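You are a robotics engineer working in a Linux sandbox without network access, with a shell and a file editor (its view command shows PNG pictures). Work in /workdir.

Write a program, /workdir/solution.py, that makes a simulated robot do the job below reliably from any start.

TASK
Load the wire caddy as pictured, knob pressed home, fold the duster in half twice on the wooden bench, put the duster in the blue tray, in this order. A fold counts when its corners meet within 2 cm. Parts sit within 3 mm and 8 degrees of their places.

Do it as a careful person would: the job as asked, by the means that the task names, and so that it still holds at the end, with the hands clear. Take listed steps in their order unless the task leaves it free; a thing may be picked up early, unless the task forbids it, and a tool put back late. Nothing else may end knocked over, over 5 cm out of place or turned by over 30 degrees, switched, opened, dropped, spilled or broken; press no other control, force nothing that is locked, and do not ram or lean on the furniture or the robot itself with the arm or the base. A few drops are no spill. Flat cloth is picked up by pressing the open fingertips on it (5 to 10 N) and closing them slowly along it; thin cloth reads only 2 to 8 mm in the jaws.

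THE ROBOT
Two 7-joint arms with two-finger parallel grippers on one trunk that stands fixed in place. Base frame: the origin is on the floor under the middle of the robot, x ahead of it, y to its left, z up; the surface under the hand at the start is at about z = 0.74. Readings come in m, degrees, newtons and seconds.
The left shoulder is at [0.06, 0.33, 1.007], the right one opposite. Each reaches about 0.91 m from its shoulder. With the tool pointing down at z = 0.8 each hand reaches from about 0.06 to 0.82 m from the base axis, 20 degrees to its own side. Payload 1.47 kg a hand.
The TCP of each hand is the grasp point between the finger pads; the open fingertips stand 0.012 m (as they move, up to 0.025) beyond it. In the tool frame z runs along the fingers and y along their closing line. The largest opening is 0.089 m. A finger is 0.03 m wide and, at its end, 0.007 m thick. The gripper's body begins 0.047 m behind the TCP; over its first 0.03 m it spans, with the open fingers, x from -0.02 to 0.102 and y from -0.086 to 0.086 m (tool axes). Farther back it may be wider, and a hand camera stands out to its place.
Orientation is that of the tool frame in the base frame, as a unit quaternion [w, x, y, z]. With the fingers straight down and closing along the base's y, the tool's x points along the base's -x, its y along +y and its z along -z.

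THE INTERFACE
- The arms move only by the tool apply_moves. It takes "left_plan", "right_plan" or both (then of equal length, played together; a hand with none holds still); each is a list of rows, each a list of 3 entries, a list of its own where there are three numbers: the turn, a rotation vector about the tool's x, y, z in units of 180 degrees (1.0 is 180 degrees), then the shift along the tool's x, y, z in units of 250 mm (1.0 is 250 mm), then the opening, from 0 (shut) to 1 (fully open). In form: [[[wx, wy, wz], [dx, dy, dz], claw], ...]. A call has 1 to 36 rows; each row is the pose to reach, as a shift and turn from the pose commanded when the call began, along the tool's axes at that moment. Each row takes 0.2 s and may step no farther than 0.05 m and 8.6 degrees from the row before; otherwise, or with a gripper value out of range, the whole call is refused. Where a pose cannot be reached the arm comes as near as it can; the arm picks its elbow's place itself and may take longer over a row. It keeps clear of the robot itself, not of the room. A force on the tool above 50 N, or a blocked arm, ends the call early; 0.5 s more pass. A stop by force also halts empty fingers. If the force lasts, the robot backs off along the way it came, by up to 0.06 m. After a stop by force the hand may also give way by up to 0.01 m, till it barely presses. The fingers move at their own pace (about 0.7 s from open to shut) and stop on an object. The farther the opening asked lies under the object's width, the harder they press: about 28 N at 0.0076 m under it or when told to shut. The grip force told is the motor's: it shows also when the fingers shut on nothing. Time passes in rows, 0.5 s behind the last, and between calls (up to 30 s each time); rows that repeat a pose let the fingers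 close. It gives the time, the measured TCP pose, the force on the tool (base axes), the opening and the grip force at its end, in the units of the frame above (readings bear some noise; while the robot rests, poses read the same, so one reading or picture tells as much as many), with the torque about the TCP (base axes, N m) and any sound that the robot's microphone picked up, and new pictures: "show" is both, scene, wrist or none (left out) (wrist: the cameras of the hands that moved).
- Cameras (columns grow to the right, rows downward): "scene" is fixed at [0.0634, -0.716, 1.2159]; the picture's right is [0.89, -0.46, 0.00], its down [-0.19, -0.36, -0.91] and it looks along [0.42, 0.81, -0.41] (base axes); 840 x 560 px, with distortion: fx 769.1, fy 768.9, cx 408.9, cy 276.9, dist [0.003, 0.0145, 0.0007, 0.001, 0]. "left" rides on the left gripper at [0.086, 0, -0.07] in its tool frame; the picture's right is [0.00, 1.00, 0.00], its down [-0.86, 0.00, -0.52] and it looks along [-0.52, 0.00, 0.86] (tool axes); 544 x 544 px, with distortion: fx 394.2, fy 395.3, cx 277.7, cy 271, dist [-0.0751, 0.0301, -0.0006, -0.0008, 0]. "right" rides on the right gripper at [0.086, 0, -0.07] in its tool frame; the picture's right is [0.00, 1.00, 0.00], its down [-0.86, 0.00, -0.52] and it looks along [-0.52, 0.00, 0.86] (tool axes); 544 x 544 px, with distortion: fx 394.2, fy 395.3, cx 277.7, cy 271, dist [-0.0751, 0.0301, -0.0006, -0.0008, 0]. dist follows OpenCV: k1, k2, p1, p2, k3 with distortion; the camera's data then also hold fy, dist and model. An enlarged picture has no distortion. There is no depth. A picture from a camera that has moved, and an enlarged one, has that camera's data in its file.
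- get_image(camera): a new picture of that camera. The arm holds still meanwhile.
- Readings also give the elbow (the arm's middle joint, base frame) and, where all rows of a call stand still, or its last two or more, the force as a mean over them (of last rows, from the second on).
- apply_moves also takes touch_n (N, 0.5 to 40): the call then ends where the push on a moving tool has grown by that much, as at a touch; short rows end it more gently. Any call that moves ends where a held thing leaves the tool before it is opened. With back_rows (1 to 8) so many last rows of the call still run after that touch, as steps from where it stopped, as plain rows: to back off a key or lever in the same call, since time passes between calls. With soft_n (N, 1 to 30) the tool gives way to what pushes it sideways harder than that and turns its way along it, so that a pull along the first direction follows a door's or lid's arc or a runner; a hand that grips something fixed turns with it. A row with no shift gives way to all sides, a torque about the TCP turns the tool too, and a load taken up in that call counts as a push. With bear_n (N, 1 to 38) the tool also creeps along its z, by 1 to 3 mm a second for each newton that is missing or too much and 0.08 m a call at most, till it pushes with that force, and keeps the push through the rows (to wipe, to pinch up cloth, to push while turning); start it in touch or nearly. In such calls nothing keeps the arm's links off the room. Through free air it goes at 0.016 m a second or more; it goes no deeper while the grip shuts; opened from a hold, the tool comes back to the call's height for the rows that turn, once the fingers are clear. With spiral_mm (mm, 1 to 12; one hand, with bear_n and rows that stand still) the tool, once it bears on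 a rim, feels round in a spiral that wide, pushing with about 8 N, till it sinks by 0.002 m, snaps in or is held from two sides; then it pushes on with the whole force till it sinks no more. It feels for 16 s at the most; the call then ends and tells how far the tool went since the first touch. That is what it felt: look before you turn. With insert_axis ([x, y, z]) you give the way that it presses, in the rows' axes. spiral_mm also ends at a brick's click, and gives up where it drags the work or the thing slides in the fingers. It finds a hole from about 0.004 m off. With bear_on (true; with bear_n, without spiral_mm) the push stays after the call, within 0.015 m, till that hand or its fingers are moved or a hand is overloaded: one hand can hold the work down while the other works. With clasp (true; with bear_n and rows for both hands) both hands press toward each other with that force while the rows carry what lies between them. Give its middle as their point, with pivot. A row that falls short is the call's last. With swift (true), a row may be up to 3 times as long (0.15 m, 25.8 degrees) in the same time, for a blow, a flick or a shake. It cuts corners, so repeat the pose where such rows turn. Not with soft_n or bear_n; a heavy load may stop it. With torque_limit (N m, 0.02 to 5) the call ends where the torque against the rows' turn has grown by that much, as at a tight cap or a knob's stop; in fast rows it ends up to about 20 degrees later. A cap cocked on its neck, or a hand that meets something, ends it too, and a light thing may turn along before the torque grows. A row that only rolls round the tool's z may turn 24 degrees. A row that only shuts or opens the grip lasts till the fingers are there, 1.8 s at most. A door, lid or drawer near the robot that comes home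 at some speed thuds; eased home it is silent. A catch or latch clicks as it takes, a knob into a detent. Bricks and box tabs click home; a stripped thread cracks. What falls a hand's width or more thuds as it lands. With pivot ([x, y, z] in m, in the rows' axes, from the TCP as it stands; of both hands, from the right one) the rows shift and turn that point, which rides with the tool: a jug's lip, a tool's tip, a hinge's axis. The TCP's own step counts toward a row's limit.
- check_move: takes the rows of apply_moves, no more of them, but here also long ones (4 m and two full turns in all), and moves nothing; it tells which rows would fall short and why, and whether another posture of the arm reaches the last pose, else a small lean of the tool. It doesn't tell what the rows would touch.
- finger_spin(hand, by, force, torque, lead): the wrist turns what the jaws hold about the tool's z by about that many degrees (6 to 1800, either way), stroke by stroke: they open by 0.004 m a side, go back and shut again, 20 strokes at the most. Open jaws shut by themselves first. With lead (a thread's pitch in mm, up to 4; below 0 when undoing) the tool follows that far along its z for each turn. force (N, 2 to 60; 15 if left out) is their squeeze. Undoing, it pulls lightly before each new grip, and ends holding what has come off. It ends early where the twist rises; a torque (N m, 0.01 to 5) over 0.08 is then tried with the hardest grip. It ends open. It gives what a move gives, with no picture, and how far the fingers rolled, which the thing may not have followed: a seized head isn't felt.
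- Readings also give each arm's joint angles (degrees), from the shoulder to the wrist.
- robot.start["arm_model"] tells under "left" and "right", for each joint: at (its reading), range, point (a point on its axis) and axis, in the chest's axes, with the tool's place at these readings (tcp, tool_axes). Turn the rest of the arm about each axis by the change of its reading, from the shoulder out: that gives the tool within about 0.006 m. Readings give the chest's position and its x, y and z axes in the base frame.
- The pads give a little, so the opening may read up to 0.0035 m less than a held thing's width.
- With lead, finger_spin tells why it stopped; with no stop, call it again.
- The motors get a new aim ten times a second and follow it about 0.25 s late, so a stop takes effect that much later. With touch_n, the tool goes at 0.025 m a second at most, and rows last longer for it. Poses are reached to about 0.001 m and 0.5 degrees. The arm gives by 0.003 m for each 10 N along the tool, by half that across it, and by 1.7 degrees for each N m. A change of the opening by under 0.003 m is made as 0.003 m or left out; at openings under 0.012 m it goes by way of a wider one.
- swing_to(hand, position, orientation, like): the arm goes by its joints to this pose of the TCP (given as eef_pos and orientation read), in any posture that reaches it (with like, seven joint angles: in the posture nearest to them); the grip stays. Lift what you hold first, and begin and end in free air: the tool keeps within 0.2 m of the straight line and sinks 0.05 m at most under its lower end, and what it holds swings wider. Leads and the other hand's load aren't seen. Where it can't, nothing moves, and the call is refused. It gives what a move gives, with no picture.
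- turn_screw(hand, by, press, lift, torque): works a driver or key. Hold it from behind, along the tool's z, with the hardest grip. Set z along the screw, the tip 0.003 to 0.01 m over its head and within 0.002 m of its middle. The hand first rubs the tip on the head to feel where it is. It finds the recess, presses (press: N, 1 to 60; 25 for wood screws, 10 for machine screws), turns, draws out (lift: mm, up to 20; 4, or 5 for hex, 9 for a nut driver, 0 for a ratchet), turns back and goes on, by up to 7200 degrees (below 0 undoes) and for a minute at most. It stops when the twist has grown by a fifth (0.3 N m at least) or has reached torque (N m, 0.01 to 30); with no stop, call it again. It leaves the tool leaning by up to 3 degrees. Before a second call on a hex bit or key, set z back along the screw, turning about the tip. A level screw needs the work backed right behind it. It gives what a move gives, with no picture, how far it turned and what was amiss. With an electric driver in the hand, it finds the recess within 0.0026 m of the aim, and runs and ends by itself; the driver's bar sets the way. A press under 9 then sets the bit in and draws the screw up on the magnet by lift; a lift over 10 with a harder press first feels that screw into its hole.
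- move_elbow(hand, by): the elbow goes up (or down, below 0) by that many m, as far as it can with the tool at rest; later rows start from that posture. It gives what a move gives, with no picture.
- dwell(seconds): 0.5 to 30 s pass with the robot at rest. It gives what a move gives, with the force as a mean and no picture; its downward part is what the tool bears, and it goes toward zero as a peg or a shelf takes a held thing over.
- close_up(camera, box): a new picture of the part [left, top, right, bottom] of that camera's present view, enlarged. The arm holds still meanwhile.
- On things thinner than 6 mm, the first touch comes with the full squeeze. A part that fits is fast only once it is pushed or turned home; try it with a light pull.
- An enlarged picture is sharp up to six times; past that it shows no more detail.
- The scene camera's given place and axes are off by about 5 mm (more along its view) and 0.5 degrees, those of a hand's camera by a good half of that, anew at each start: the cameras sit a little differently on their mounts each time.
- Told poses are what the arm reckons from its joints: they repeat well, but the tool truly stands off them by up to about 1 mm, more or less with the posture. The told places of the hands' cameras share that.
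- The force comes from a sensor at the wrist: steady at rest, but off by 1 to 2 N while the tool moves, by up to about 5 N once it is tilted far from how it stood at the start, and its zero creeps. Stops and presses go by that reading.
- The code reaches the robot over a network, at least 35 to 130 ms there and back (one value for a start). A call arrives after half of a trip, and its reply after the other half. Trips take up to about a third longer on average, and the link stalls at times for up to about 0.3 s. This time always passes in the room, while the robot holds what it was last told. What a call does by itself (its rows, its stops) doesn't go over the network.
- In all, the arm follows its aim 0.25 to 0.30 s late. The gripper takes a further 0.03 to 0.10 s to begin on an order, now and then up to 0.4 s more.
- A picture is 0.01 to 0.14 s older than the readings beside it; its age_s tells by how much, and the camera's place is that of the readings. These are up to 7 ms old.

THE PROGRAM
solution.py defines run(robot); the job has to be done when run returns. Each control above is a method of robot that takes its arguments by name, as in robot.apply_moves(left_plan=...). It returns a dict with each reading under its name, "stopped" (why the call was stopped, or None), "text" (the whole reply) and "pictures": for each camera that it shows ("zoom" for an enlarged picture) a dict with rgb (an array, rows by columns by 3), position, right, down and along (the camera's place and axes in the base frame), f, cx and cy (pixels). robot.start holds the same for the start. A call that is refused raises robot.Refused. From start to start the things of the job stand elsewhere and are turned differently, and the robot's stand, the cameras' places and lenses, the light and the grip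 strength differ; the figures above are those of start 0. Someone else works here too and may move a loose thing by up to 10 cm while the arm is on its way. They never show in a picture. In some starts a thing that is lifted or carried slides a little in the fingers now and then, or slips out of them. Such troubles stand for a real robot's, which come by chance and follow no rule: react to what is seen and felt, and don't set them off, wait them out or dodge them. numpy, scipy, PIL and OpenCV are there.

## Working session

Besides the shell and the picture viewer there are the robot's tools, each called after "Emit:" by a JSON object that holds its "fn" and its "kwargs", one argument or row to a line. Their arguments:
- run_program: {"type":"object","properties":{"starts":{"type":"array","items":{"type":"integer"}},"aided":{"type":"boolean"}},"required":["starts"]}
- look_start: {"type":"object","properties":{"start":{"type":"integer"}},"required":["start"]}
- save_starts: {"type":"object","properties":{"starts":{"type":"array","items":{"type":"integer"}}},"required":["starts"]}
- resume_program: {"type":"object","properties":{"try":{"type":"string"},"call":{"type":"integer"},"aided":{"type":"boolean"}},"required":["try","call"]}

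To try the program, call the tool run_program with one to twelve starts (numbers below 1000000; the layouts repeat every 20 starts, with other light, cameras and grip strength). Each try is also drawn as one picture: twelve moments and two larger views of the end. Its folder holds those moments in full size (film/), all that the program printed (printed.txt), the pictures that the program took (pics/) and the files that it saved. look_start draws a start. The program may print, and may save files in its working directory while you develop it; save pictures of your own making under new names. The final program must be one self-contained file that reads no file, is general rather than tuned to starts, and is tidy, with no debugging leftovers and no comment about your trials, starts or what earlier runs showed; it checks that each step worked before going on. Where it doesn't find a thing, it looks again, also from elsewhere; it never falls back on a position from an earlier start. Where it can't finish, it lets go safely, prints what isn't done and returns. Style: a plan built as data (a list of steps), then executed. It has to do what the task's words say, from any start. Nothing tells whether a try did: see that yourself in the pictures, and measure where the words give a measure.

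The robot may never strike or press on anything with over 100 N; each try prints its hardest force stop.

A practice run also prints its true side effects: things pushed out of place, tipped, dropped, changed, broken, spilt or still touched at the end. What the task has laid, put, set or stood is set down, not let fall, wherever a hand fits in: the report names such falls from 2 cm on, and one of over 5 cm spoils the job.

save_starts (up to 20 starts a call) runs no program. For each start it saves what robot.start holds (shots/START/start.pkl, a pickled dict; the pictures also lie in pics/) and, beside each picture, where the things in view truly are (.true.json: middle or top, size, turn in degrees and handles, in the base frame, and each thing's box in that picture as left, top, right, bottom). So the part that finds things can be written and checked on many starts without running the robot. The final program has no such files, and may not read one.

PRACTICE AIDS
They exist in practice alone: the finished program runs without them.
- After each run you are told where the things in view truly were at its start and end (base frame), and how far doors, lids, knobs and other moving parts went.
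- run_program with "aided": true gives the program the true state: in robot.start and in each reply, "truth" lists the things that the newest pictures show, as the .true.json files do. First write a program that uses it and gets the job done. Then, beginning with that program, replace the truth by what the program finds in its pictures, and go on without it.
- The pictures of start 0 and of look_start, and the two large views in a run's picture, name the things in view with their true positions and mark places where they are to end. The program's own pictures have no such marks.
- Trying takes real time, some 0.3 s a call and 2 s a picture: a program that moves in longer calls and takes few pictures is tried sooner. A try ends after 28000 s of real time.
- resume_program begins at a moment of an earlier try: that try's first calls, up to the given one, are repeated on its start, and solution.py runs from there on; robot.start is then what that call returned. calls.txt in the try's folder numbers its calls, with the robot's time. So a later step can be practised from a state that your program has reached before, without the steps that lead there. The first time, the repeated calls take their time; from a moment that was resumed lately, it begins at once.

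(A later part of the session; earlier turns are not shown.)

```bash
cd /workdir/dev; wc -l src/*.py; cat src/60_duster.py
```

```text
  151 src/10_geometry.py
  308 src/20_view.py
  223 src/30_find.py
  187 src/40_rig.py
  340 src/50_caddy.py
  528 src/60_duster.py
   60 src/70_run.py
 1797 total
# ---------------------------------------------------------------- finding the duster and the tray

DUSTER_SIDE = 0.266
FLAT, HALF, QUARTER = (0.269, 0.269), (0.138, 0.270), (0.135, 0.137)
LAYER = 0.005
TRAY_SIDE, TRAY_FLOOR, TRAY_RIM = 0.215, 0.744, 0.765
SPACING = 0.002

Corner = namedtuple("Corner", "index at ahead behind flaw")


def square_to(angle):
    """The heading nearest to straight ahead among those square or parallel to this one."""
    return wrap(4 * angle) / 4


class Cloth:
    """The duster's outline on the bench, anticlockwise and evenly spaced, and the rectangle round it."""

    def __init__(self, outline, creased):
        self.creased, self.smooth = creased, creased < 0.015
        if cv2.contourArea(np.float32(outline), True) < 0:
            outline = outline[::-1]
        outline = ndimage.gaussian_filter1d(outline, 1.5, axis=0, mode="wrap")
        along = np.r_[0, np.cumsum(length(np.roll(outline, -1, 0) - outline))]
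        stations = np.arange(0, along[-1], SPACING)
        self.outline = np.stack([np.interp(stations, along[:-1], outline[:, k], period=along[-1]) for k in (0, 1)]
                                + [0 * stations], 1)
        self.area = area_of(outline)
        middle, angle, _ = rectangle_of(outline)
        self.frame = Pose(point(middle, 0), turn(Z * square_to(angle)))
        self.size = np.ptp(self.frame.into(self.outline), axis=0)[:2]

    def corner(self, far, left):
        """The outline's outermost point toward one corner of the rectangle; far and left are 1 or -1."""
        return self.outline[(self.frame.into(self.outline) @ [far, left, 0]).argmax()]

    def rim(self, outward, beside):
        """The outline's outermost point in a direction, on the line through a point."""
        abreast = self.outline[abs((self.outline - beside) @ np.cross(Z, outward)) < 0.012]
        reach = (abreast - beside) @ outward
        return point(beside, 0) + outward * np.median(reach[reach > reach.max() - 0.01])

    def sides(self):
        """The widths at both ends along x, then those along y."""
        widths = []
        for way, other, extent in ((0, 1, self.size[1]), (1, 0, self.size[0])):
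            outward = self.frame.axes[:, way]
            for end in (1, -1):
                beside = self.frame.at + self.frame.axes[:, other] * end * max(extent / 2 - 0.025, 0)
                widths.append((self.rim(outward, beside) - self.rim(-outward, beside)) @ outward)
        return np.reshape(widths, (2, 2))

    def is_block(self, size, slack=0.012):
        """Whether it lies as a full, smooth rectangle of this size along x and y."""
        gaps = [length(self.corner(*signs) - self.frame.out(point(self.size / 2 * signs, 0)))
                for signs in ((1, 1), (1, -1), (-1, 1), (-1, -1))]
        return (np.all(abs(self.sides().T - size) < slack) and np.all(self.size < np.add(size, 2 * slack))
                and max(gaps) < 0.022 and self.smooth)

    def corners(self):
        """Points of the outline that could be the cloth's own corners: sharp and about square."""
        count = len(self.outline)
        ahead, behind = (unit(np.roll(self.outline, -way * 12, 0) - self.outline) for way in (1, -1))
        angles = np.degrees(np.arctan2(np.cross(ahead, behind)[:, 2], (ahead * behind).sum(1))) % 360
        found = []
        for index in np.flatnonzero((angles < 128) & (angles == ndimage.minimum_filter1d(angles, 17, mode="wrap"))):
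            arms = [self.outline[(index + way * np.arange(4, 15)) % count] for way in (1, -1)]
            ways = [unit(arm[-3:].mean(0) - arm[:3].mean(0)) for arm in arms]
            angle = np.degrees(np.arccos(ways[0] @ ways[1]))
            if 25 < angle < 140:
                meet = np.linalg.solve(np.stack([ways[0], -ways[1]], 1)[:2], (arms[1].mean(0) - arms[0].mean(0))[:2])
                blunt = length(arms[0].mean(0) + meet[0] * ways[0] - self.outline[index])
                found.append(Corner(index, self.outline[index], *ways, abs(angle - 90) / 20 + blunt / 0.002))
        return found

    def hems(self, near_side):
        """Pairs of corners with one whole side of the cloth between them, the likeliest first."""
        pairs = []
        for first in self.corners():
            for second in self.corners():
                along = (second.index - first.index) % len(self.outline) * SPACING
                chord = second.at - first.at
                if 0.21 < along < 0.30 and 0.215 < length(chord) < DUSTER_SIDE + 0.012:
                    flaw = first.flaw + second.flaw + abs(along - DUSTER_SIDE) / 0.012
                    flaw += 3.5 * unit(chord)[0] ** 2 + (chord[1] < 0) * (-9 if near_side else 1)
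                    pairs.append((flaw, first, second))
        return [pair[1:] for pair in sorted(pairs, key=lambda pair: pair[0])]

    def shows_in(self, view, near, z):
        """Whether the view shows the outline round a point where it was."""
        inward = np.cross(Z, unit(np.roll(self.outline, -3, 0) - np.roll(self.outline, 3, 0)))
        close = length(self.outline[:, :2] - near[:2]) < 0.045
        margin = 0.008 if self.smooth else 0.016
        inside, outside = (self.outline[close] + way * margin * inward[close] + Z * z for way in (1, -1))
        return share_painted(view, "duster", inside) > 0.7 and share_painted(view, "duster", outside, False) < 0.35


def find_cloth(view, middle, z):
    """The duster as the view shows it at height z, and whether all of it is in the picture."""
    plan = Map(view, middle, 0.36, z, 0.001)
    patches = plan.patches(plan.of(painted(view, "duster")) > 0.5, thinnest=0.004, gaps=0.004)
    if not patches or area_of(patches[0]) < 0.005:
        return None, False
    inside = cv2.fillPoly(np.zeros(plan.seen.shape, np.uint8), [np.int32((patches[0] - plan.origin)[:, ::-1] / 0.001)], 1)
    inside = cv2.erode(inside, plan.disc(0.024)) > 0
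    shade = plan.of(np.log(view.rgb[..., 1] + 15))
    creases = cv2.morphologyEx(shade, cv2.MORPH_BLACKHAT, plan.disc(0.006)) > 0.12
    cloth = Cloth(patches[0], (creases & inside).sum() / max(inside.sum(), 1))
    halo = cloth.outline + 0.006 * unit(cloth.outline - cloth.frame.at) + Z * z
    return cloth, view.sees(halo).mean() > 0.99


def find_tray(view, middle, jig):
    """The tray's frame, on its floor; the fingers and the duster may hide a part of it."""
    plan = Map(view, middle, 0.36, TRAY_RIM, 0.003)
    blue = plan.of(painted(view, "blue", True)) * (jig.floor(plan.points, 0.02) == BENCH_Z)
    hidden = cv2.dilate(plan.of(painted(view, "duster", True) | (view.value < 45)), plan.disc(0.006))
    other = plan.seen * (1 - blue) * (1 - hidden)
    offsets = np.stack(np.meshgrid(*[np.arange(-56, 57) * plan.cell] * 2, [0], indexing="ij"), -1)[:, :, 0]
    best, best_merit = None, 0.2
    for angle in range(-44, 45, 2):
        square = np.clip((TRAY_SIDE / 2 - abs(offsets @ turn(Z * angle)).max(-1)) / plan.cell + 0.5, 0, 1)
        merit = cv2.filter2D(blue - 3 * other, -1, square / square.sum(), borderType=cv2.BORDER_CONSTANT)
        merit -= 0.1 * length(plan.points[..., :2] - middle[:2])
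        if merit.max() > best_merit:
            best_merit = merit.max()
            best = Pose(point(plan.points.reshape(-1, 3)[merit.argmax()], TRAY_FLOOR), turn(Z * angle))
    return best


# ---------------------------------------------------------------- folding

CLEAR_Z = 0.90
ROUNDS = 6
FACING = {"left": -90, "right": -270}
LIFTING = [(-0.02, 0.29), (-0.185, 0.29), (-0.185, 0.253)]
DRAWING = [(-0.095, 0.223), (0.089, 0.03), (0.109, 0.012)]
INSET = {"left": 0.004, "right": 0.0}
LANDING_TILTS = (22, 18, 14, 10, 6)
PINCH_HOVER, PINCH_OPENING, PINCH_WIDTH = 0.06, 0.040, 0.002
EDGE_BITE, TOP_BITE = 0.028, 0.052
PINCH_TILT, PINCH_FORCE = 4, 7
TRAY_LOOKOUTS = [(-0.04, -0.64), (0.0, -0.48), (0.0, -0.76), (0.12, -0.62)]

Grip = namedtuple("Grip", "hand inward inset")
Scoop = namedtuple("Scoop", "layers height bite aside tilt force least")
TWO_LAYERS = Scoop(layers=2, height=0.009, bite=0.039, aside=0.012, tilt=28, force=6, least=0.0055)
FOUR_LAYERS = Scoop(layers=3, height=0.012, bite=0.046, aside=0.008, tilt=36, force=8, least=0.0078)


def pointing(direction, tilt):
    """The lean that tilts the fingers toward a level direction."""
    return np.cross(direction, Z) * tilt


def by_tips(tips, yaw, lean=np.zeros(3), width=0.008):
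    """The hand's pose with its fingertips at a point."""
    return along_fingers(Pose(tips, tool_axes(yaw, lean)), -tip_reach(width))


def tips_of(hand):
    return along_fingers(hand, tip_reach(0.008)).at


def pinch_pose(side, edge, inward, yaw, bite=EDGE_BITE):
    """The open hand with its inner finger by the bite within the edge; leaned sideways if that is far to reach."""
    tips = point(edge + inward * (bite - PINCH_OPENING / 2), BENCH_Z + LAYER + 0.002)
    hands = [by_tips(tips, yaw, pointing(inward, PINCH_TILT) + inward * sideways, PINCH_OPENING)
             for sideways in (0, 3, -3, 6, -6, 9, -9)]
    return min(hands, key=lambda hand: strain(side, hand.moved(Z * PINCH_HOVER)))


def scoop_stages(edge, inward, yaw, scoop):
    """Poses and openings by which one finger pins a stack while the other slides under its edge."""
    for width in np.arange(scoop.height / np.sin(np.radians(scoop.tilt)) - 0.007, scoop.bite + 0.012, 0.0034)[::-1]:
        tilt = np.arcsin(scoop.height / (width + 0.007))
        tips = point(edge + inward * (scoop.bite - width / 2 * np.cos(tilt)), BENCH_Z + scoop.height - width / 2 * np.sin(tilt))
        yield by_tips(tips, yaw, pointing(inward, np.degrees(tilt)), width), width


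def arc_pose(start, end, yaw, first_lean, last_lean, share):
    """The hand part of the way along the arch that its fingertips follow in a fold."""
    tips = start + (end - start) * (1 - np.cos(np.pi * share)) / 2 + Z * 0.08 * np.sin(np.pi * share)
    return by_tips(tips, yaw, (1 - share) * first_lean + share * last_lean)


class Folder:
    """Spreads the duster, folds it and lays it in the tray."""

    def __init__(self, rig, loader):
        self.rig, self.loader = rig, loader
        self.tray, self.last_seen = None, None

    # ---- looking

    def park(self, *sides):
        for side in sides:
            if not self.rig.is_at(side, PARKED[side], 0.03):
                self.rig.move(side, *self.rig.way_over(side, PARKED[side], CLEAR_Z + 0.04))
                self.rig.unwind(side)

    def look_down(self, side, xy):
        """A view from straight above a point, the other hand out of the way."""
        rig, lookout = self.rig, camera_over(point(xy, BENCH_Z) - X * 0.08, 0.46, -180, 10)
        self.park(*set(SHOULDERS) - {side})
        if not rig.is_at(side, lookout, 0.07):
            rig.opening[side] = FULL_WIDTH
            rig.move(side, *rig.way_over(side, lookout, CLEAR_Z))
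            rig.unwind(side)
        return rig.look(side)

    def see_tray(self):
        jig = self.loader.jig
        known = [] if self.tray is None else [self.tray.at[:2]]
        for xy in known + [jig.board.at[:2] + offset for offset in TRAY_LOOKOUTS]:
            view = self.look_down("right", xy)
            self.tray = find_tray(view, xy, jig)
            if self.tray is not None:
                return view
        raise Setback("the tray is not in sight")

    def spot(self):
        """The middle of the free bench between the board, the tray, the leaflet and the front edge."""
        board = self.loader.jig.board.at
        left, right = board[1] - BOARD_HALF[0], self.tray.at[1] + 0.54 * TRAY_SIDE
        spot = np.array([board[0] - 0.022, max((left + right) / 2, left - 0.21), 0])
        farthest = by_tips(spot + [0.145, -0.105, BENCH_Z + PINCH_HOVER], 90)
        return spot - X * min(strain("right", farthest), 0.016)

    def see(self, layers=1):
        """The duster's whole outline."""
        if self.tray is None:
            self.see_tray()
        xy = self.spot() if self.last_seen is None else self.last_seen
        others = [self.spot() + Y * shift for shift in (0.0, -0.3, 0.25)]
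        for _ in range(6):
            view = self.look_down("left" if xy[1] > -0.12 else "right", xy)
            cloth, whole = find_cloth(view, xy, BENCH_Z + layers * LAYER)
            if cloth is None and not others:
                break
            if whole or cloth is not None and length(cloth.frame.at[:2] - xy[:2]) < 0.02:
                self.last_seen = cloth.frame.at
                return cloth
            xy = others.pop(0) if cloth is None else cloth.frame.at
        raise Setback("the duster is not in sight")

    # ---- handling

    def carry(self, ways, step=0.03):
        if not self.rig.play(ways, step):
            raise Setback(f"the hands were stopped ({self.rig.state['stopped']})")
        for side, way in ways.items():
            if not self.rig.is_at(side, way[-1], 0.025):
                raise Setback(f"the {side} hand does not reach {np.round(way[-1].at, 2)}")

    def holding(self, sides, least=PINCH_WIDTH):
        if min(self.rig.width(side) for side in sides) < least:
            raise Setback("the duster is not in the fingers")

    def come_down(self, cloth, hands, opening, layers, force):
        """Brings the open hands to their poses at the duster's edge, after a last look at it."""
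        rig = self.rig
        self.park(*set(SHOULDERS) - set(hands))
        hovers = {side: hand.moved(Z * PINCH_HOVER) for side, hand in hands.items()}
        rig.opening.update({side: opening for side in hands})
        self.carry({side: [rig.pose(side).at_height(max(CLEAR_Z, rig.pose(side).at[2])), hover.at_height(CLEAR_Z), hover]
                    for side, hover in hovers.items()}, ROW_STEP)
        if not all(rig.is_at(side, hover, 0.005) for side, hover in hovers.items()):
            self.carry({side: [hover] for side, hover in hovers.items()})
        for side, hover in hovers.items():
            if not rig.is_at(side, hover, 0.008):
                raise Setback(f"the {side} hand does not reach the duster")
            if not cloth.shows_in(rig.look(side), tips_of(hover), BENCH_Z + layers * LAYER):
                raise Setback("the duster is no longer where it was")
        self.carry({side: [hand.moved(Z * 0.025)] for side, hand in hands.items()}, 0.02)
        rig.play({side: [hand] for side, hand in hands.items()}, 0.005, touch_n=force)

    def pinch(self, cloth, grips, layers=1):
        """Takes the cloth: the outer finger sweeps it against the inner one, which keeps its place."""
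        self.come_down(cloth, {side: grip.hand for side, grip in grips.items()}, PINCH_OPENING, layers, PINCH_FORCE)
        widths = [PINCH_OPENING] * 2 + list(np.linspace(PINCH_OPENING, 0, 8)[1:]) + [0] * 2
        creep = {side: [grip.inward * (PINCH_OPENING - max(width, LAYER)) / 2 for width in widths]
                 for side, grip in grips.items()}
        self.rig.fingers({side: widths for side in grips}, creep, bear_n=PINCH_FORCE)
        self.holding(grips)

    def scoop(self, cloth, side, inward, scoop):
        """Takes all layers of the folded duster together, near the middle of one end."""
        rig, ahead = self.rig, cloth.frame.axes[:, 0]
        stages = list(scoop_stages(cloth.rim(-inward, cloth.frame.at - ahead * scoop.aside), inward, heading(-ahead), scoop))
        self.come_down(cloth, {side: stages[0][0]}, stages[0][1], scoop.layers, 12)
        rig.fingers({side: [stages[0][1]] * 3}, bear_n=scoop.force)
        rise = Z * (rig.pose(side).at - stages[0][0].at)
        rig.apply({side + "_plan": [rig.row(side, hand.moved(rise), width) for hand, width in stages[1:]]}, {})
        rig.fingers({side: [0.004, 0]})
        self.holding([side], scoop.least)

    def release(self, sides, opening=0.036):
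        """Opens the fingers and draws them out along their length."""
        rig = self.rig
        rig.fingers({side: [0.6 * opening, opening, opening] for side in sides})
        outs = {side: along_fingers(rig.pose(side), -0.05) for side in sides}
        rig.play({side: [along_fingers(out, 0.025), out, out.at_height(max(CLEAR_Z, out.at[2]))]
                  for side, out in outs.items()}, 0.02)

    def recover(self):
        """After a setback: lowers what the hands still hold onto the bench, and lets go."""
        rig = self.rig
        shut = [side for side in SHOULDERS if rig.opening[side] == 0]
        if any(rig.width(side) > PINCH_WIDTH for side in shut):
            rig.play({side: [rig.pose(side).at_height(min(rig.pose(side).at[2], BENCH_Z + 0.055))] for side in shut}, 0.02)
        if shut:
            self.release(shut)

    # ---- spreading

    def has_room(self, side, hand, width=PINCH_OPENING):
        rim = np.concatenate(face_edges([TRAY_SIDE / 2] * 2, TRAY_RIM - TRAY_FLOOR, (40, 40), 0))[:, 0]
        obstacles = np.concatenate([self.loader.fixtures(), self.tray.out(rim)])
        return (strain(side, hand.moved(Z * PINCH_HOVER)) < 0.004 and wrist_free(side, hand, 165)
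                and self.loader.clearance(hand.moved(Z * 0.003), width, obstacles) > 0)

    def corner_grip(self, side, corner, forward, chord, bite):
        """A grip on a corner by one of the hems that leave it, or None if the hand has no room there."""
        hem, other = (corner.ahead, corner.behind) if forward else (corner.behind, corner.ahead)
        middle = heading(corner.at[:2] - SHOULDERS[side]) - 180
        for inset, swing in ((0.024, 30), (0.030, 15), (0.036, 10)):
            yaw = heading(chord) + np.clip(wrap(heading(hem) - heading(chord)), -swing, swing)
            yaw = np.clip(FACING[side] + wrap(yaw - FACING[side]), middle - 160, middle + 160)
            inward = toward(yaw + 90) * np.sign(toward(yaw + 90) @ (other - hem * (other @ hem)))
            hand = pinch_pose(side, corner.at + hem * inset, inward, yaw, bite)
            if abs(wrap(yaw - heading(chord))) < 45 and self.has_room(side, hand):
                return Grip(hand, inward, inset)
        return None

    def take_hem(self, cloth, hem, bites):
        """Lays the duster out by the two ends of a hem, if both hands have room there."""
        right, left = sorted(hem, key=lambda corner: corner.at[1])
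        ends = {"right": (right, left.at - right.at), "left": (left, right.at - left.at)}
        grips = {side: next(filter(None, (self.corner_grip(side, corner, corner is hem[0], chord, bite)
                                          for bite in bites)), None) for side, (corner, chord) in ends.items()}
        if all(grips.values()):
            self.lay_out(cloth, grips)
        return all(grips.values())

    def drag(self, cloth, hem):
        """Draws a hem's right corner some way toward its place, with whichever hand can take it."""
        corner = min(hem, key=lambda corner: corner.at[1])
        way = self.spot() + [0.08, -0.14, 0] - corner.at
        for side, forward in product(("right", "left"), (True, False)) if length(way) > 0.03 else ():
            grip = self.corner_grip(side, corner, forward, corner.ahead if forward else corner.behind, EDGE_BITE)
            if grip is not None:
                self.pinch(cloth, {side: grip})
                start = self.rig.pose(side)
                end = start.moved(unit(way) * min(length(way), 0.08))
                self.carry({side: [start.moved(Z * 0.012), end.moved(Z * 0.012), end.moved(Z * 0.004)]}, 0.02)
                self.release([side])
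                return True
        return False

    def lay_out(self, cloth, grips):
        """Lifts the duster by two corners till it hangs free, and draws it out flat on the bench."""
        self.pinch(cloth, grips)
        spot = self.spot()

        def stretched(side, *stations):
            way = 1 if side == "left" else -1
            return [by_tips(spot + [x, way * (0.128 - grips[side].inset), BENCH_Z + height], FACING[side])
                    for x, height in stations]

        self.carry({side: [self.rig.pose(side).moved(Z * 0.08)] + stretched(side, *LIFTING) for side in grips})
        self.holding(grips)
        self.carry({side: stretched(side, *DRAWING) for side in grips}, 0.016)
        self.last_seen = spot
        self.release(grips)

    def trail(self, side):
        """Lifts the duster with one hand till it hangs free, and draws it out toward that hand's side."""
        rig, spot, way = self.rig, self.spot(), Y * (1 if side == "left" else -1)
        high, drawn, low = (by_tips(spot + way * along + Z * (BENCH_Z + height), -180, pointing(-way, tilt))
                            for along, height, tilt in ((-0.20, 0.385, 45), (0.12, 0.035, 20), (0.14, 0.014, 20)))
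        rig.move(side, rig.pose(side).at_height(1.05), high, step=0.03)
        self.holding([side])
        self.carry({side: [drawn, low]}, 0.02)
        self.last_seen = spot
        self.release([side])

    def shake_out(self, cloth):
        """Takes the duster's top layer at its outermost tip, so that the rest falls open."""
        middle = cloth.outline.mean(0)
        for tip in sorted(cloth.outline[::4], key=lambda tip: -length(tip - middle - [0.02, 0.02, 0])):
            inward = unit(middle - tip)
            for side, square in product(SHOULDERS, (90, -90)):
                hand = pinch_pose(side, tip, inward, heading(inward) + square, TOP_BITE)
                if self.has_room(side, hand):
                    self.pinch(cloth, {side: Grip(hand, inward, 0)})
                    return self.trail(side)
        raise Setback("neither hand has room to take the duster")

    def spread(self):
        """Gets the duster to lie flat."""
        for turn_number in range(ROUNDS):
            cloth = self.see()
            if cloth.is_block(FLAT):
                return
            doubled = cloth.smooth and cloth.area < 0.045
            stubborn = cloth.area > 0.055 and turn_number % 3 == 2
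            if not any(not doubled and (self.take_hem(cloth, hem, [EDGE_BITE]) or self.drag(cloth, hem))
                       or self.take_hem(cloth, hem, [TOP_BITE] if doubled else [EDGE_BITE, TOP_BITE])
                       for hem in cloth.hems(doubled or stubborn)[:2]):
                self.shake_out(cloth)
        raise Setback("the duster does not lie flat")

    # ---- folding

    def fold_over(self, cloth, sides, way, layers, overhang):
        """Lays the held edge on the opposite one; it falls beyond the fingertips by the overhang."""
        rig = self.rig
        starts = {side: rig.pose(side) for side in sides}
        goals = {side: cloth.rim(way, tips_of(start)) + np.cross(Z, way) * INSET[side] * (layers == 1)
                 for side, start in starts.items()}

        def arc(side, shares, landing):
            start, (yaw, lean) = tips_of(starts[side]), yaw_and_lean(starts[side].axes)
            end = point(goals[side] - way * overhang, BENCH_Z + layers * LAYER + 0.012)
            return [arc_pose(start, end, yaw, lean, pointing(-way, landing), share) for share in shares]

        tilts = {side: min(LANDING_TILTS, key=lambda tilt: strain(side, along_fingers(arc(side, [1], tilt)[0], -0.05)))
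                 for side in sides}
        self.carry({side: arc(side, np.arange(1, 13) / 16, tilts[side]) for side in sides})
        self.holding(sides)
        for side in sides:
            goals[side] += way * self.edge_shift(rig.look(side), goals[side], way, layers)
        self.carry({side: arc(side, np.arange(13, 17) / 16, tilts[side]) for side in sides}, 0.01)
        self.release(sides)

    @staticmethod
    def edge_shift(view, expected, way, layers):
        """How far the lying edge is beyond where it was expected."""
        across, along = np.arange(-0.05, 0.051, 0.005), np.arange(-0.03, 0.0301, 0.0005)
        points = point(expected, BENCH_Z + layers * LAYER) + across[:, None, None] * np.cross(Z, way) + along[:, None] * way
        uv = view.project(points)
        cloth = sample(np.float32(painted(view, "duster")), uv) > 0.5
        clear = (sample(view.free, uv) > 0.5).all(1) & cloth[:, :6].all(1) & ~cloth[:, -6:].any(1)
        return np.median(along[0] + cloth[clear].sum(1) * 0.0005) if clear.sum() > 2 else 0.0

    def fold_once(self):
        """Lays the far edge on the near one, with both hands."""
        cloth = self.see()
        if not cloth.is_block(FLAT):
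            raise Undone("the duster does not lie flat")
        ahead, left = cloth.frame.axes[:, 0], cloth.frame.axes[:, 1]
        self.pinch(cloth, {side: Grip(pinch_pose(side, cloth.rim(ahead, cloth.corner(1, way) - left * way * 0.03), -ahead,
                                                 heading(-way * left)), -ahead, 0.03)
                           for side, way in (("left", 1), ("right", -1))})
        self.fold_over(cloth, ("left", "right"), -ahead, 1, 0.042)

    def unfold(self, cloth):
        """Takes the upper half near its end, and lays it back to the left."""
        ahead, left = cloth.frame.axes[:, 0], cloth.frame.axes[:, 1]
        crease = cloth.rim(left, cloth.frame.at)
        hand = pinch_pose("left", cloth.rim(-left, cloth.frame.at), left, heading(-ahead), TOP_BITE + 0.012)
        self.pinch(cloth, {"left": Grip(hand, left, 0)}, 3)
        start = tips_of(self.rig.pose("left"))
        end = point(2 * crease - start, BENCH_Z + 0.02)
        self.carry({"left": [arc_pose(start, end, heading(-ahead), pointing(left, PINCH_TILT), pointing(-left, 22), share)
                             for share in np.arange(1, 17) / 16]})
        self.last_seen = crease
        self.release(["left"])

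    def fold_twice(self):
        """Lays the left end on the right one; an uneven earlier attempt is opened first."""
        cloth = self.see(2)
        if cloth.size[0] < 0.16 and cloth.size[1] < 0.21:
            self.unfold(cloth)
            cloth = self.see(2)
        if not cloth.is_block(HALF):
            raise Undone("the first fold is not even")
        self.scoop(cloth, "left", -cloth.frame.axes[:, 1], TWO_LAYERS)
        self.fold_over(cloth, ("left",), -cloth.frame.axes[:, 1], 2, TWO_LAYERS.bite + 0.002)

    # ---- putting away

    def over_tray(self, y, height):
        return by_tips(self.tray.out([-FOUR_LAYERS.aside, y, height]), heading(-self.tray.axes[:, 0]),
                       pointing(self.tray.axes[:, 1], 36))

    def overlap(self, cloth):
        """Which points of the duster's outline lie within the tray's rim."""
        return abs(self.tray.into(cloth.outline)[:, :2]).max(1) < TRAY_SIDE / 2

    def put_in_tray(self):
        """Carries the folded duster over the tray and draws it out on the tray's floor."""
        rig, cloth = self.rig, self.see(3)
        if not cloth.is_block(QUARTER):
            raise Undone("the second fold is not even")
        self.see_tray()
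        if self.overlap(cloth).all():
            return
        if self.overlap(cloth).any():
            raise Undone("the duster lies on the tray's rim")
        self.scoop(cloth, "right", cloth.frame.axes[:, 1], FOUR_LAYERS)
        self.carry({"right": [rig.pose("right").moved(rise) for rise in ([0, 0.03, 0.07], [0, 0.04, 0.14])]}, 0.025)
        for _ in range(3):
            self.carry({"right": [self.over_tray(0.06, 0.15)]}, 0.025)
            self.holding(["right"], FOUR_LAYERS.least - 0.001)
            expected = self.tray
            self.tray = find_tray(rig.look("right"), expected.at, self.loader.jig) or expected
            if length(self.tray.at - expected.at) < 0.012:
                self.tray = expected
                break
        self.carry({"right": [self.over_tray(0.06, 0.10), self.over_tray(-0.02, 0.025), self.over_tray(-0.033, 0.014)]},
                   0.012)
        self.last_seen = self.tray.at
        upper = rig.pose("right").axes[:, 1] * np.sign(rig.pose("right").axes[2, 1])
        rig.fingers({"right": [0.016, 0.024, 0.030]}, {"right": [upper * shift for shift in (0.002, 0.006, 0.009)]})
        self.release(["right"], 0.030)

    def check_tray(self):
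        cloth = find_cloth(self.see_tray(), self.tray.at, TRAY_FLOOR + 3 * LAYER)[0]
        if cloth is None or not self.overlap(cloth).all():
            raise Undone("the duster does not lie in the tray")
        if not cloth.is_block(QUARTER):
            raise Undone("the duster has not stayed folded")
        self.park(*SHOULDERS)
```

```bash
cd /workdir/dev; cat src/70_run.py; cat src/40_rig.py; cat build.py; cat x_s3.py; cat exp.py
```

```text
# ---------------------------------------------------------------- the plan

Step = namedtuple("Step", "title worker action arguments attempts")
RED_END, MIDDLE, PLAIN_END = 1, 0, -1

PLAN = [
    Step("find the caddy", "loader", "find_jig", (), 2),
    Step("red reel at the red end", "loader", "load", ("red reel", RED_END, 0.0), 6),
    Step("black reel in the middle", "loader", "load", ("black reel", MIDDLE, 0.0), 6),
    Step("blue reel at the plain end", "loader", "load", ("blue reel", PLAIN_END, 0.0), 6),
    Step("yellow reel on the red one", "loader", "load", ("yellow reel", RED_END, REEL_HEIGHT), 6),
    Step("green reel on the black one", "loader", "load", ("green reel", MIDDLE, REEL_HEIGHT), 6),
    Step("orange reel on the blue one", "loader", "load", ("orange reel", PLAIN_END, REEL_HEIGHT), 6),
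    Step("top bar over the posts", "loader", "load", ("top bar", MIDDLE, 2 * REEL_HEIGHT), 6),
    Step("knob on the middle post", "loader", "load", ("knob", MIDDLE, 2 * REEL_HEIGHT + Bar.height), 6),
    Step("knob pressed home", "loader", "press_knob", (), 3),
    Step("duster spread flat", "folder", "spread", (), 6),
    Step("duster folded once", "folder", "fold_once", (), 9),
    Step("duster folded twice", "folder", "fold_twice", (), 7),
    Step("duster in the tray", "folder", "put_in_tray", (), 5),
    Step("duster seen folded in the tray, hands clear", "folder", "check_tray", (), 3),
]


def get_ready(rig):
    """Brings both arms into their usual postures, looking down, and calibrates their cameras."""
    for side, xy in (("right", (0.52, -0.33)), ("left", BENCH_LOOKOUTS[0])):
        rig.swing(side, camera_over(point(xy, BOARD_Z), 0.48, -90 if side == "left" else -180, 8))
        rig.calibrate(side)


def attempt(step, worker, refusal):
    """Tries a step once. Gives None if it has worked, or else what went wrong, with the hands free again."""
    try:
        getattr(worker, step.action)(*step.arguments)
        return None
    except (Setback, refusal) as setback:
        with suppress(Setback, refusal):
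            worker.recover()
        return setback


def run(robot):
    rig = Rig(robot)
    get_ready(rig)
    loader = Loader(rig)
    workers = {"loader": loader, "folder": Folder(rig, loader)}
    index, setbacks = 0, Counter()
    while index < len(PLAN):
        step = PLAN[index]
        setback = attempt(step, workers[step.worker], robot.Refused)
        if setback is None:
            index += 1
            continue
        setbacks[step] += 1
        index -= isinstance(setback, Undone)
        if setbacks[step] >= step.attempts:
            print(f"Stopped, because {setback}. Not done: " + "; ".join(rest.title for rest in PLAN[index:]) + ".")
            return
    print("The caddy is loaded, and the duster lies folded in the tray.")
# ---------------------------------------------------------------- the arms

ROW_STEP, ROW_TURN, CALL_ROWS = 0.045, 8.0, 36
SHOULDER_Z, ARM_LENGTH = 1.007, 0.648
POSTURES = {"left": [0, -20, 0, 118, 0, 82, 90], "right": [0, -20, 0, 118, 0, 82, 0]}
SHOULDER_RANGE = (-80, 45)
PARKED = {"left": Pose([0.33, 0.47, 1.02], tool_axes(-150)), "right": Pose([0.33, -0.47, 1.02], tool_axes(-190))}


def wrist_yaw(side, pose):
    """The pose's yaw, counted so that the wrist's stop does not lie between any two yaws."""
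    middle = heading(pose.at[:2] - SHOULDERS[side]) - 180
    return middle + wrap(yaw_and_lean(pose.axes)[0] - middle)


def wrist_free(side, pose, limit=152):
    return abs(wrist_yaw(side, pose) - heading(pose.at[:2] - SHOULDERS[side]) + 180) < limit


def along_fingers(pose, distance):
    return pose.moved(pose.axes[:, 2] * distance)


def wrist_span(side, pose):
    """From the shoulder to the wrist's middle, which stands off the tool's axis toward the shoulder."""
    shoulder = along_fingers(pose, -0.247).into(point(SHOULDERS[side], SHOULDER_Z))
    return np.hypot(shoulder[2], length(shoulder[:2]) - 0.076)


def strain(side, pose):
    """How far the wrist would lie too near to the shoulder or too far from it."""
    span = wrist_span(side, pose)
    return max(0.0, 0.135 - span, span - (ARM_LENGTH - 0.010))


def in_reach(side, pose):
    """The pose, drawn level toward the shoulder as far as the arm's length demands."""
    excess = max(0.0, wrist_span(side, pose) - (ARM_LENGTH - 0.005))
    return pose.moved(1.05 * excess * unit(point(SHOULDERS[side] - pose.at[:2], 0)))


def between(side, start, end, share):
    leans = [yaw_and_lean(pose.axes)[1] for pose in (start, end)]
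    yaws = [wrist_yaw(side, pose) for pose in (start, end)]
    return Pose(start.at + share * (end.at - start.at),
                tool_axes(yaws[0] + share * (yaws[1] - yaws[0]), leans[0] + share * (leans[1] - leans[0])))


def rows_needed(side, start, end, step):
    swept = np.hypot(wrist_yaw(side, end) - wrist_yaw(side, start),
                     length(yaw_and_lean(end.axes)[1] - yaw_and_lean(start.axes)[1]))
    count = max(1, int(np.ceil(max(length(end.at - start.at) / step, swept / ROW_TURN))))
    while True:
        axes = [between(side, start, end, k / count).axes for k in range(count + 1)]
        if all(length(turn_vector(a.T @ b)) < ROW_TURN + 0.3 for a, b in zip(axes, axes[1:])):
            return count
        count += 1


def camera_over(target, distance, yaw, slant=0.0):
    """The tool pose from which the hand's camera looks at the target, slanted from the vertical."""
    axes = turn(Z * yaw) @ turn(Y * (31.2 - slant)) @ DOWN
    return Pose(np.array(target) - axes @ (CAMERA_AXES[:, 2] * distance + CAMERA_AT), axes)


class Rig:
    """The two arms and their cameras, commanded by poses in the base frame."""

    def __init__(self, robot):
        self.robot, self.state = robot, robot.start
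        self.opening = {side: FULL_WIDTH for side in SHOULDERS}
        self.mounts, self.gains = {}, {}
        self.sounds = ""

    def pose(self, side):
        w, x, y, z = self.state[side + "_orientation"]
        return Pose(self.state[side + "_eef_pos"], Rotation.from_quat([x, y, z, w]).as_matrix())

    def width(self, side):
        return self.state[side + "_gripper_width"]

    def force(self, side):
        return np.array(self.state[side + "_ft_force"])

    def row(self, side, pose, opening):
        shift = self.pose(side).inverse() * pose
        return [(turn_vector(shift.axes) / 180).tolist(), (shift.at / 0.25).tolist(),
                float(np.clip(opening / FULL_WIDTH, 0, 1))]

    def apply(self, plans, options):
        self.state = self.robot.apply_moves(**plans, **options)
        self.sounds += str(self.state.get("heard", ""))

    def rows_through(self, ways, step):
        """Each hand's poses row by row, and for each row the number of the waypoint it leads to."""
        tracks, leads = {side: [self.pose(side)] for side in ways}, []
        for index, goals in enumerate(zip(*([in_reach(side, goal) for goal in way] for side, way in ways.items()))):
            count = max(rows_needed(side, tracks[side][-1], goal, step) for side, goal in zip(ways, goals))
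            for side, goal in zip(ways, goals):
                start = tracks[side][-1]
                tracks[side] += [between(side, start, goal, k / count) for k in range(1, count + 1)]
            leads += [index] * count
        return {side: track[1:] for side, track in tracks.items()}, leads

    def play(self, ways, step=ROW_STEP, **options):
        """Moves the hands together through their waypoints. True if nothing stopped them."""
        for _ in range(6):
            tracks, leads = self.rows_through(ways, step)
            plans = {side + "_plan": [self.row(side, pose, self.opening[side]) for pose in track[:CALL_ROWS]]
                     for side, track in tracks.items()}
            self.apply(plans, options)
            if self.state["stopped"] or len(leads) <= CALL_ROWS:
                break
            ways = {side: way[leads[CALL_ROWS]:] for side, way in ways.items()}
        return not self.state["stopped"]

    def move(self, side, *way, **options):
        return self.play({side: way}, **options)

    def is_at(self, side, goal, within=0.004):
        pose = self.pose(side)
        return length(pose.at - goal.at) < within and length(turn_vector(pose.axes.T @ goal.axes)) < within * 750

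    def way_over(self, side, goal, height):
        """Waypoints that go up to the height, across, and down to the goal."""
        here = self.pose(side)
        return ([here.at_height(height)] * bool(here.at[2] < height - 0.002)
                + [goal.at_height(height)] * bool(goal.at[2] < height - 0.002) + [goal])

    def travel(self, side, goal, height, within=0.004):
        if length(in_reach(side, goal).at - goal.at) > within:
            raise Setback(f"{np.round(goal.at, 2)} is too far for the {side} hand")
        if not self.move(side, *self.way_over(side, goal, height)):
            raise Setback(f"the {side} hand was stopped on its way ({self.state['stopped']})")
        if not self.is_at(side, goal, within):
            self.move(side, goal)
            if not self.is_at(side, goal, within):
                raise Setback(f"the {side} hand does not reach {np.round(goal.at, 2)}")

    def reaches(self, side, *way):
        track = self.rows_through({side: way}, 0.2)[0][side]
        rows = [self.row(side, pose, self.opening[side]) for pose in track[::-1][::1 + len(track) // CALL_ROWS][::-1]]
        return "fall short" not in self.robot.check_move(**{side + "_plan": rows})["text"]

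    def swing(self, side, goal):
        """Brings the arm to the goal in its usual posture."""
        x, y, z, w = Rotation.from_matrix(goal.axes).as_quat().tolist()
        try:
            self.state = self.robot.swing_to(hand=side, position=goal.at.tolist(), orientation=[w, x, y, z],
                                             like=POSTURES[side])
        except self.robot.Refused:
            self.move(side, goal)

    def unwind(self, side):
        """Restores the arm's usual posture if its shoulder has wound up; the hand is in free air."""
        if not SHOULDER_RANGE[0] < self.state[side + "_joint angles"][0] < SHOULDER_RANGE[1]:
            self.swing(side, self.pose(side))

    def fingers(self, openings, shifts=None, **options):
        """Runs the fingers through lists of openings, the hands still or shifted by as many vectors."""
        shifts = shifts or {side: np.zeros((len(widths), 3)) for side, widths in openings.items()}
        plans = {side + "_plan": [self.row(side, self.pose(side).moved(shift), width)
                                  for width, shift in zip(widths, shifts[side])] for side, widths in openings.items()}
        self.opening.update({side: widths[-1] for side, widths in openings.items()})
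        self.apply(plans, options)

    def picture(self, side):
        """A new picture; it is taken again while the camera's exposure still burns out the colours."""
        for _ in range(3):
            picture = self.robot.get_image(camera=side)["pictures"][side]
            if ((picture["rgb"].max(2) > 252) & (picture["rgb"].min(2) < 170)).mean() < 0.07:
                break
        return picture

    def calibrate(self, side):
        """Learns the camera's mount and colour cast; the hand is open and looks at the bench."""
        picture = self.picture(side)
        self.mounts[side] = find_mount([picture, self.robot.start["pictures"][side]])
        self.gains[side] = white_balance(picture["rgb"])

    def look(self, side, holding=False, board=None):
        picture = self.picture(side)
        told = np.array([picture["right"], picture["down"], picture["along"]]).T
        tool = Pose(self.pose(side).at, Rotation.from_matrix(told @ CAMERA_AXES.T).as_matrix())
        return View(picture, tool, self.mounts[side], None if holding else self.width(side), self.gains[side], board)


import glob,sys
src=''.join(open(f).read() for f in sorted(glob.glob('/workdir/dev/src/*.py'))).rstrip()+'\n'
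open('/workdir/dev/sol.py','w').write(src)
if __name__=='__main__' and len(sys.argv)>1 and sys.argv[1] in('dev','final'):
    extra=''.join('\n'+a+'\n' for a in sys.argv[2:])
    open('/workdir/solution.py','w').write(src+(open('/workdir/dev/hook.py').read()+extra if sys.argv[1]=='dev' else ''))
def run(robot):
    rig,loader,f=setup(robot); _S['cloth']=1; side='left'; sc=TWO_LAYERS._replace(**SC)
    st=list(scoop_stages(np.zeros(3),-Y,180,sc)); sh=(rig.pose(side).at-st[0][0].at)*[1,1,0]; st=[(h.moved(sh),w) for h,w in st]
    rig.fingers({side:[st[0][1]]*3},bear_n=sc.force); rise=Z*(rig.pose(side).at-st[0][0].at)
    n=len(st); cuts=[1,n-6,n-4,n-2,n] if CUT else [1,n]
    def shot(k):
        v=rig.look(side,holding=True); print(k,rig.width(side),rig.force(side),np.round(rig.pose(side).at*1000,1)); say(k)
        cv2.imwrite('z%s.png'%k,np.uint8(np.clip(v.rgb[190:490,50:500,::-1],0,255)))
    for k,(a,b) in enumerate(zip(cuts,cuts[1:])):
        rig.apply({side+"_plan":[rig.row(side,h.moved(rise),w) for h,w in st[a:b]]},{}); shot(k)
    rig.fingers({side:[0.004,0]}); shot(5)
    start=rig.pose('left'); yaw,lean=yaw_and_lean(start.axes); end=point(tips_of(start)-Y*0.19,BENCH_Z+0.022)
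    arc=[arc_pose(tips_of(start),end,yaw,lean,pointing(Y,22),s) for s in np.arange(1,13)/16]
    f.carry({side:arc[:2]}); shot(6); f.carry({side:arc[2:6]}); shot(7); f.carry({side:arc[6:]}); shot(8)
import sys,pickle,glob,re,numpy as np
# usage: exp.py <run dir> <script>  -> solution.py that resumes with that run's calibration
exec(open('/workdir/dev/build.py').read().split("if __name__")[0])
M=pickle.load(open(glob.glob('/workdir/runs/'+sys.argv[1])[0]+'/views.pkl','rb'))
cal={m['side']:([np.array(x).tolist() for x in m['mount']],m['gain'].tolist()) for m in M}
c=re.findall(r'caddy \(([-\d.]+) ([-\d.]+) ([-\d.]+) h([-\d.]+)',open(glob.glob('/workdir/runs/'+sys.argv[1])[0]+'/log.txt').read())[-1]
pre=f'''
def setup(robot):
    rig=Rig(robot)
    for s,(m,g) in {cal!r}.items(): rig.mounts[s]=Pose(*m); rig.gains[s]=np.float32(g)
    loader=Loader(rig); loader.jig=Jig(Pose(np.array({[float(x) for x in c[:3]]})/1000,turn(Z*{c[3]})))
    return rig,loader,Folder(rig,loader)
def truth(name='duster'):
    return ([t for t in _S['truth'] or [] if t['name']==name]+[None])[0]
def say(tag):
    d=truth()
    if d is None: print(tag,'unseen'); return
    c=np.array(d['own_corners']); print(tag,np.int32(np.round(c*1000)).tolist(),'spread %.0f 2d %.0f'%(1000*length(c[:,None]-c).max(),1000*length((c[:,None]-c)[...,:2]).max()),d['lies_open'],d['top_z'])
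'''
open('/workdir/solution.py','w').write(src+open('/workdir/dev/hook.py').read()+pre+open(sys.argv[2]).read()+''.join('\n'+a+'\n' for a in sys.argv[3:]))
```

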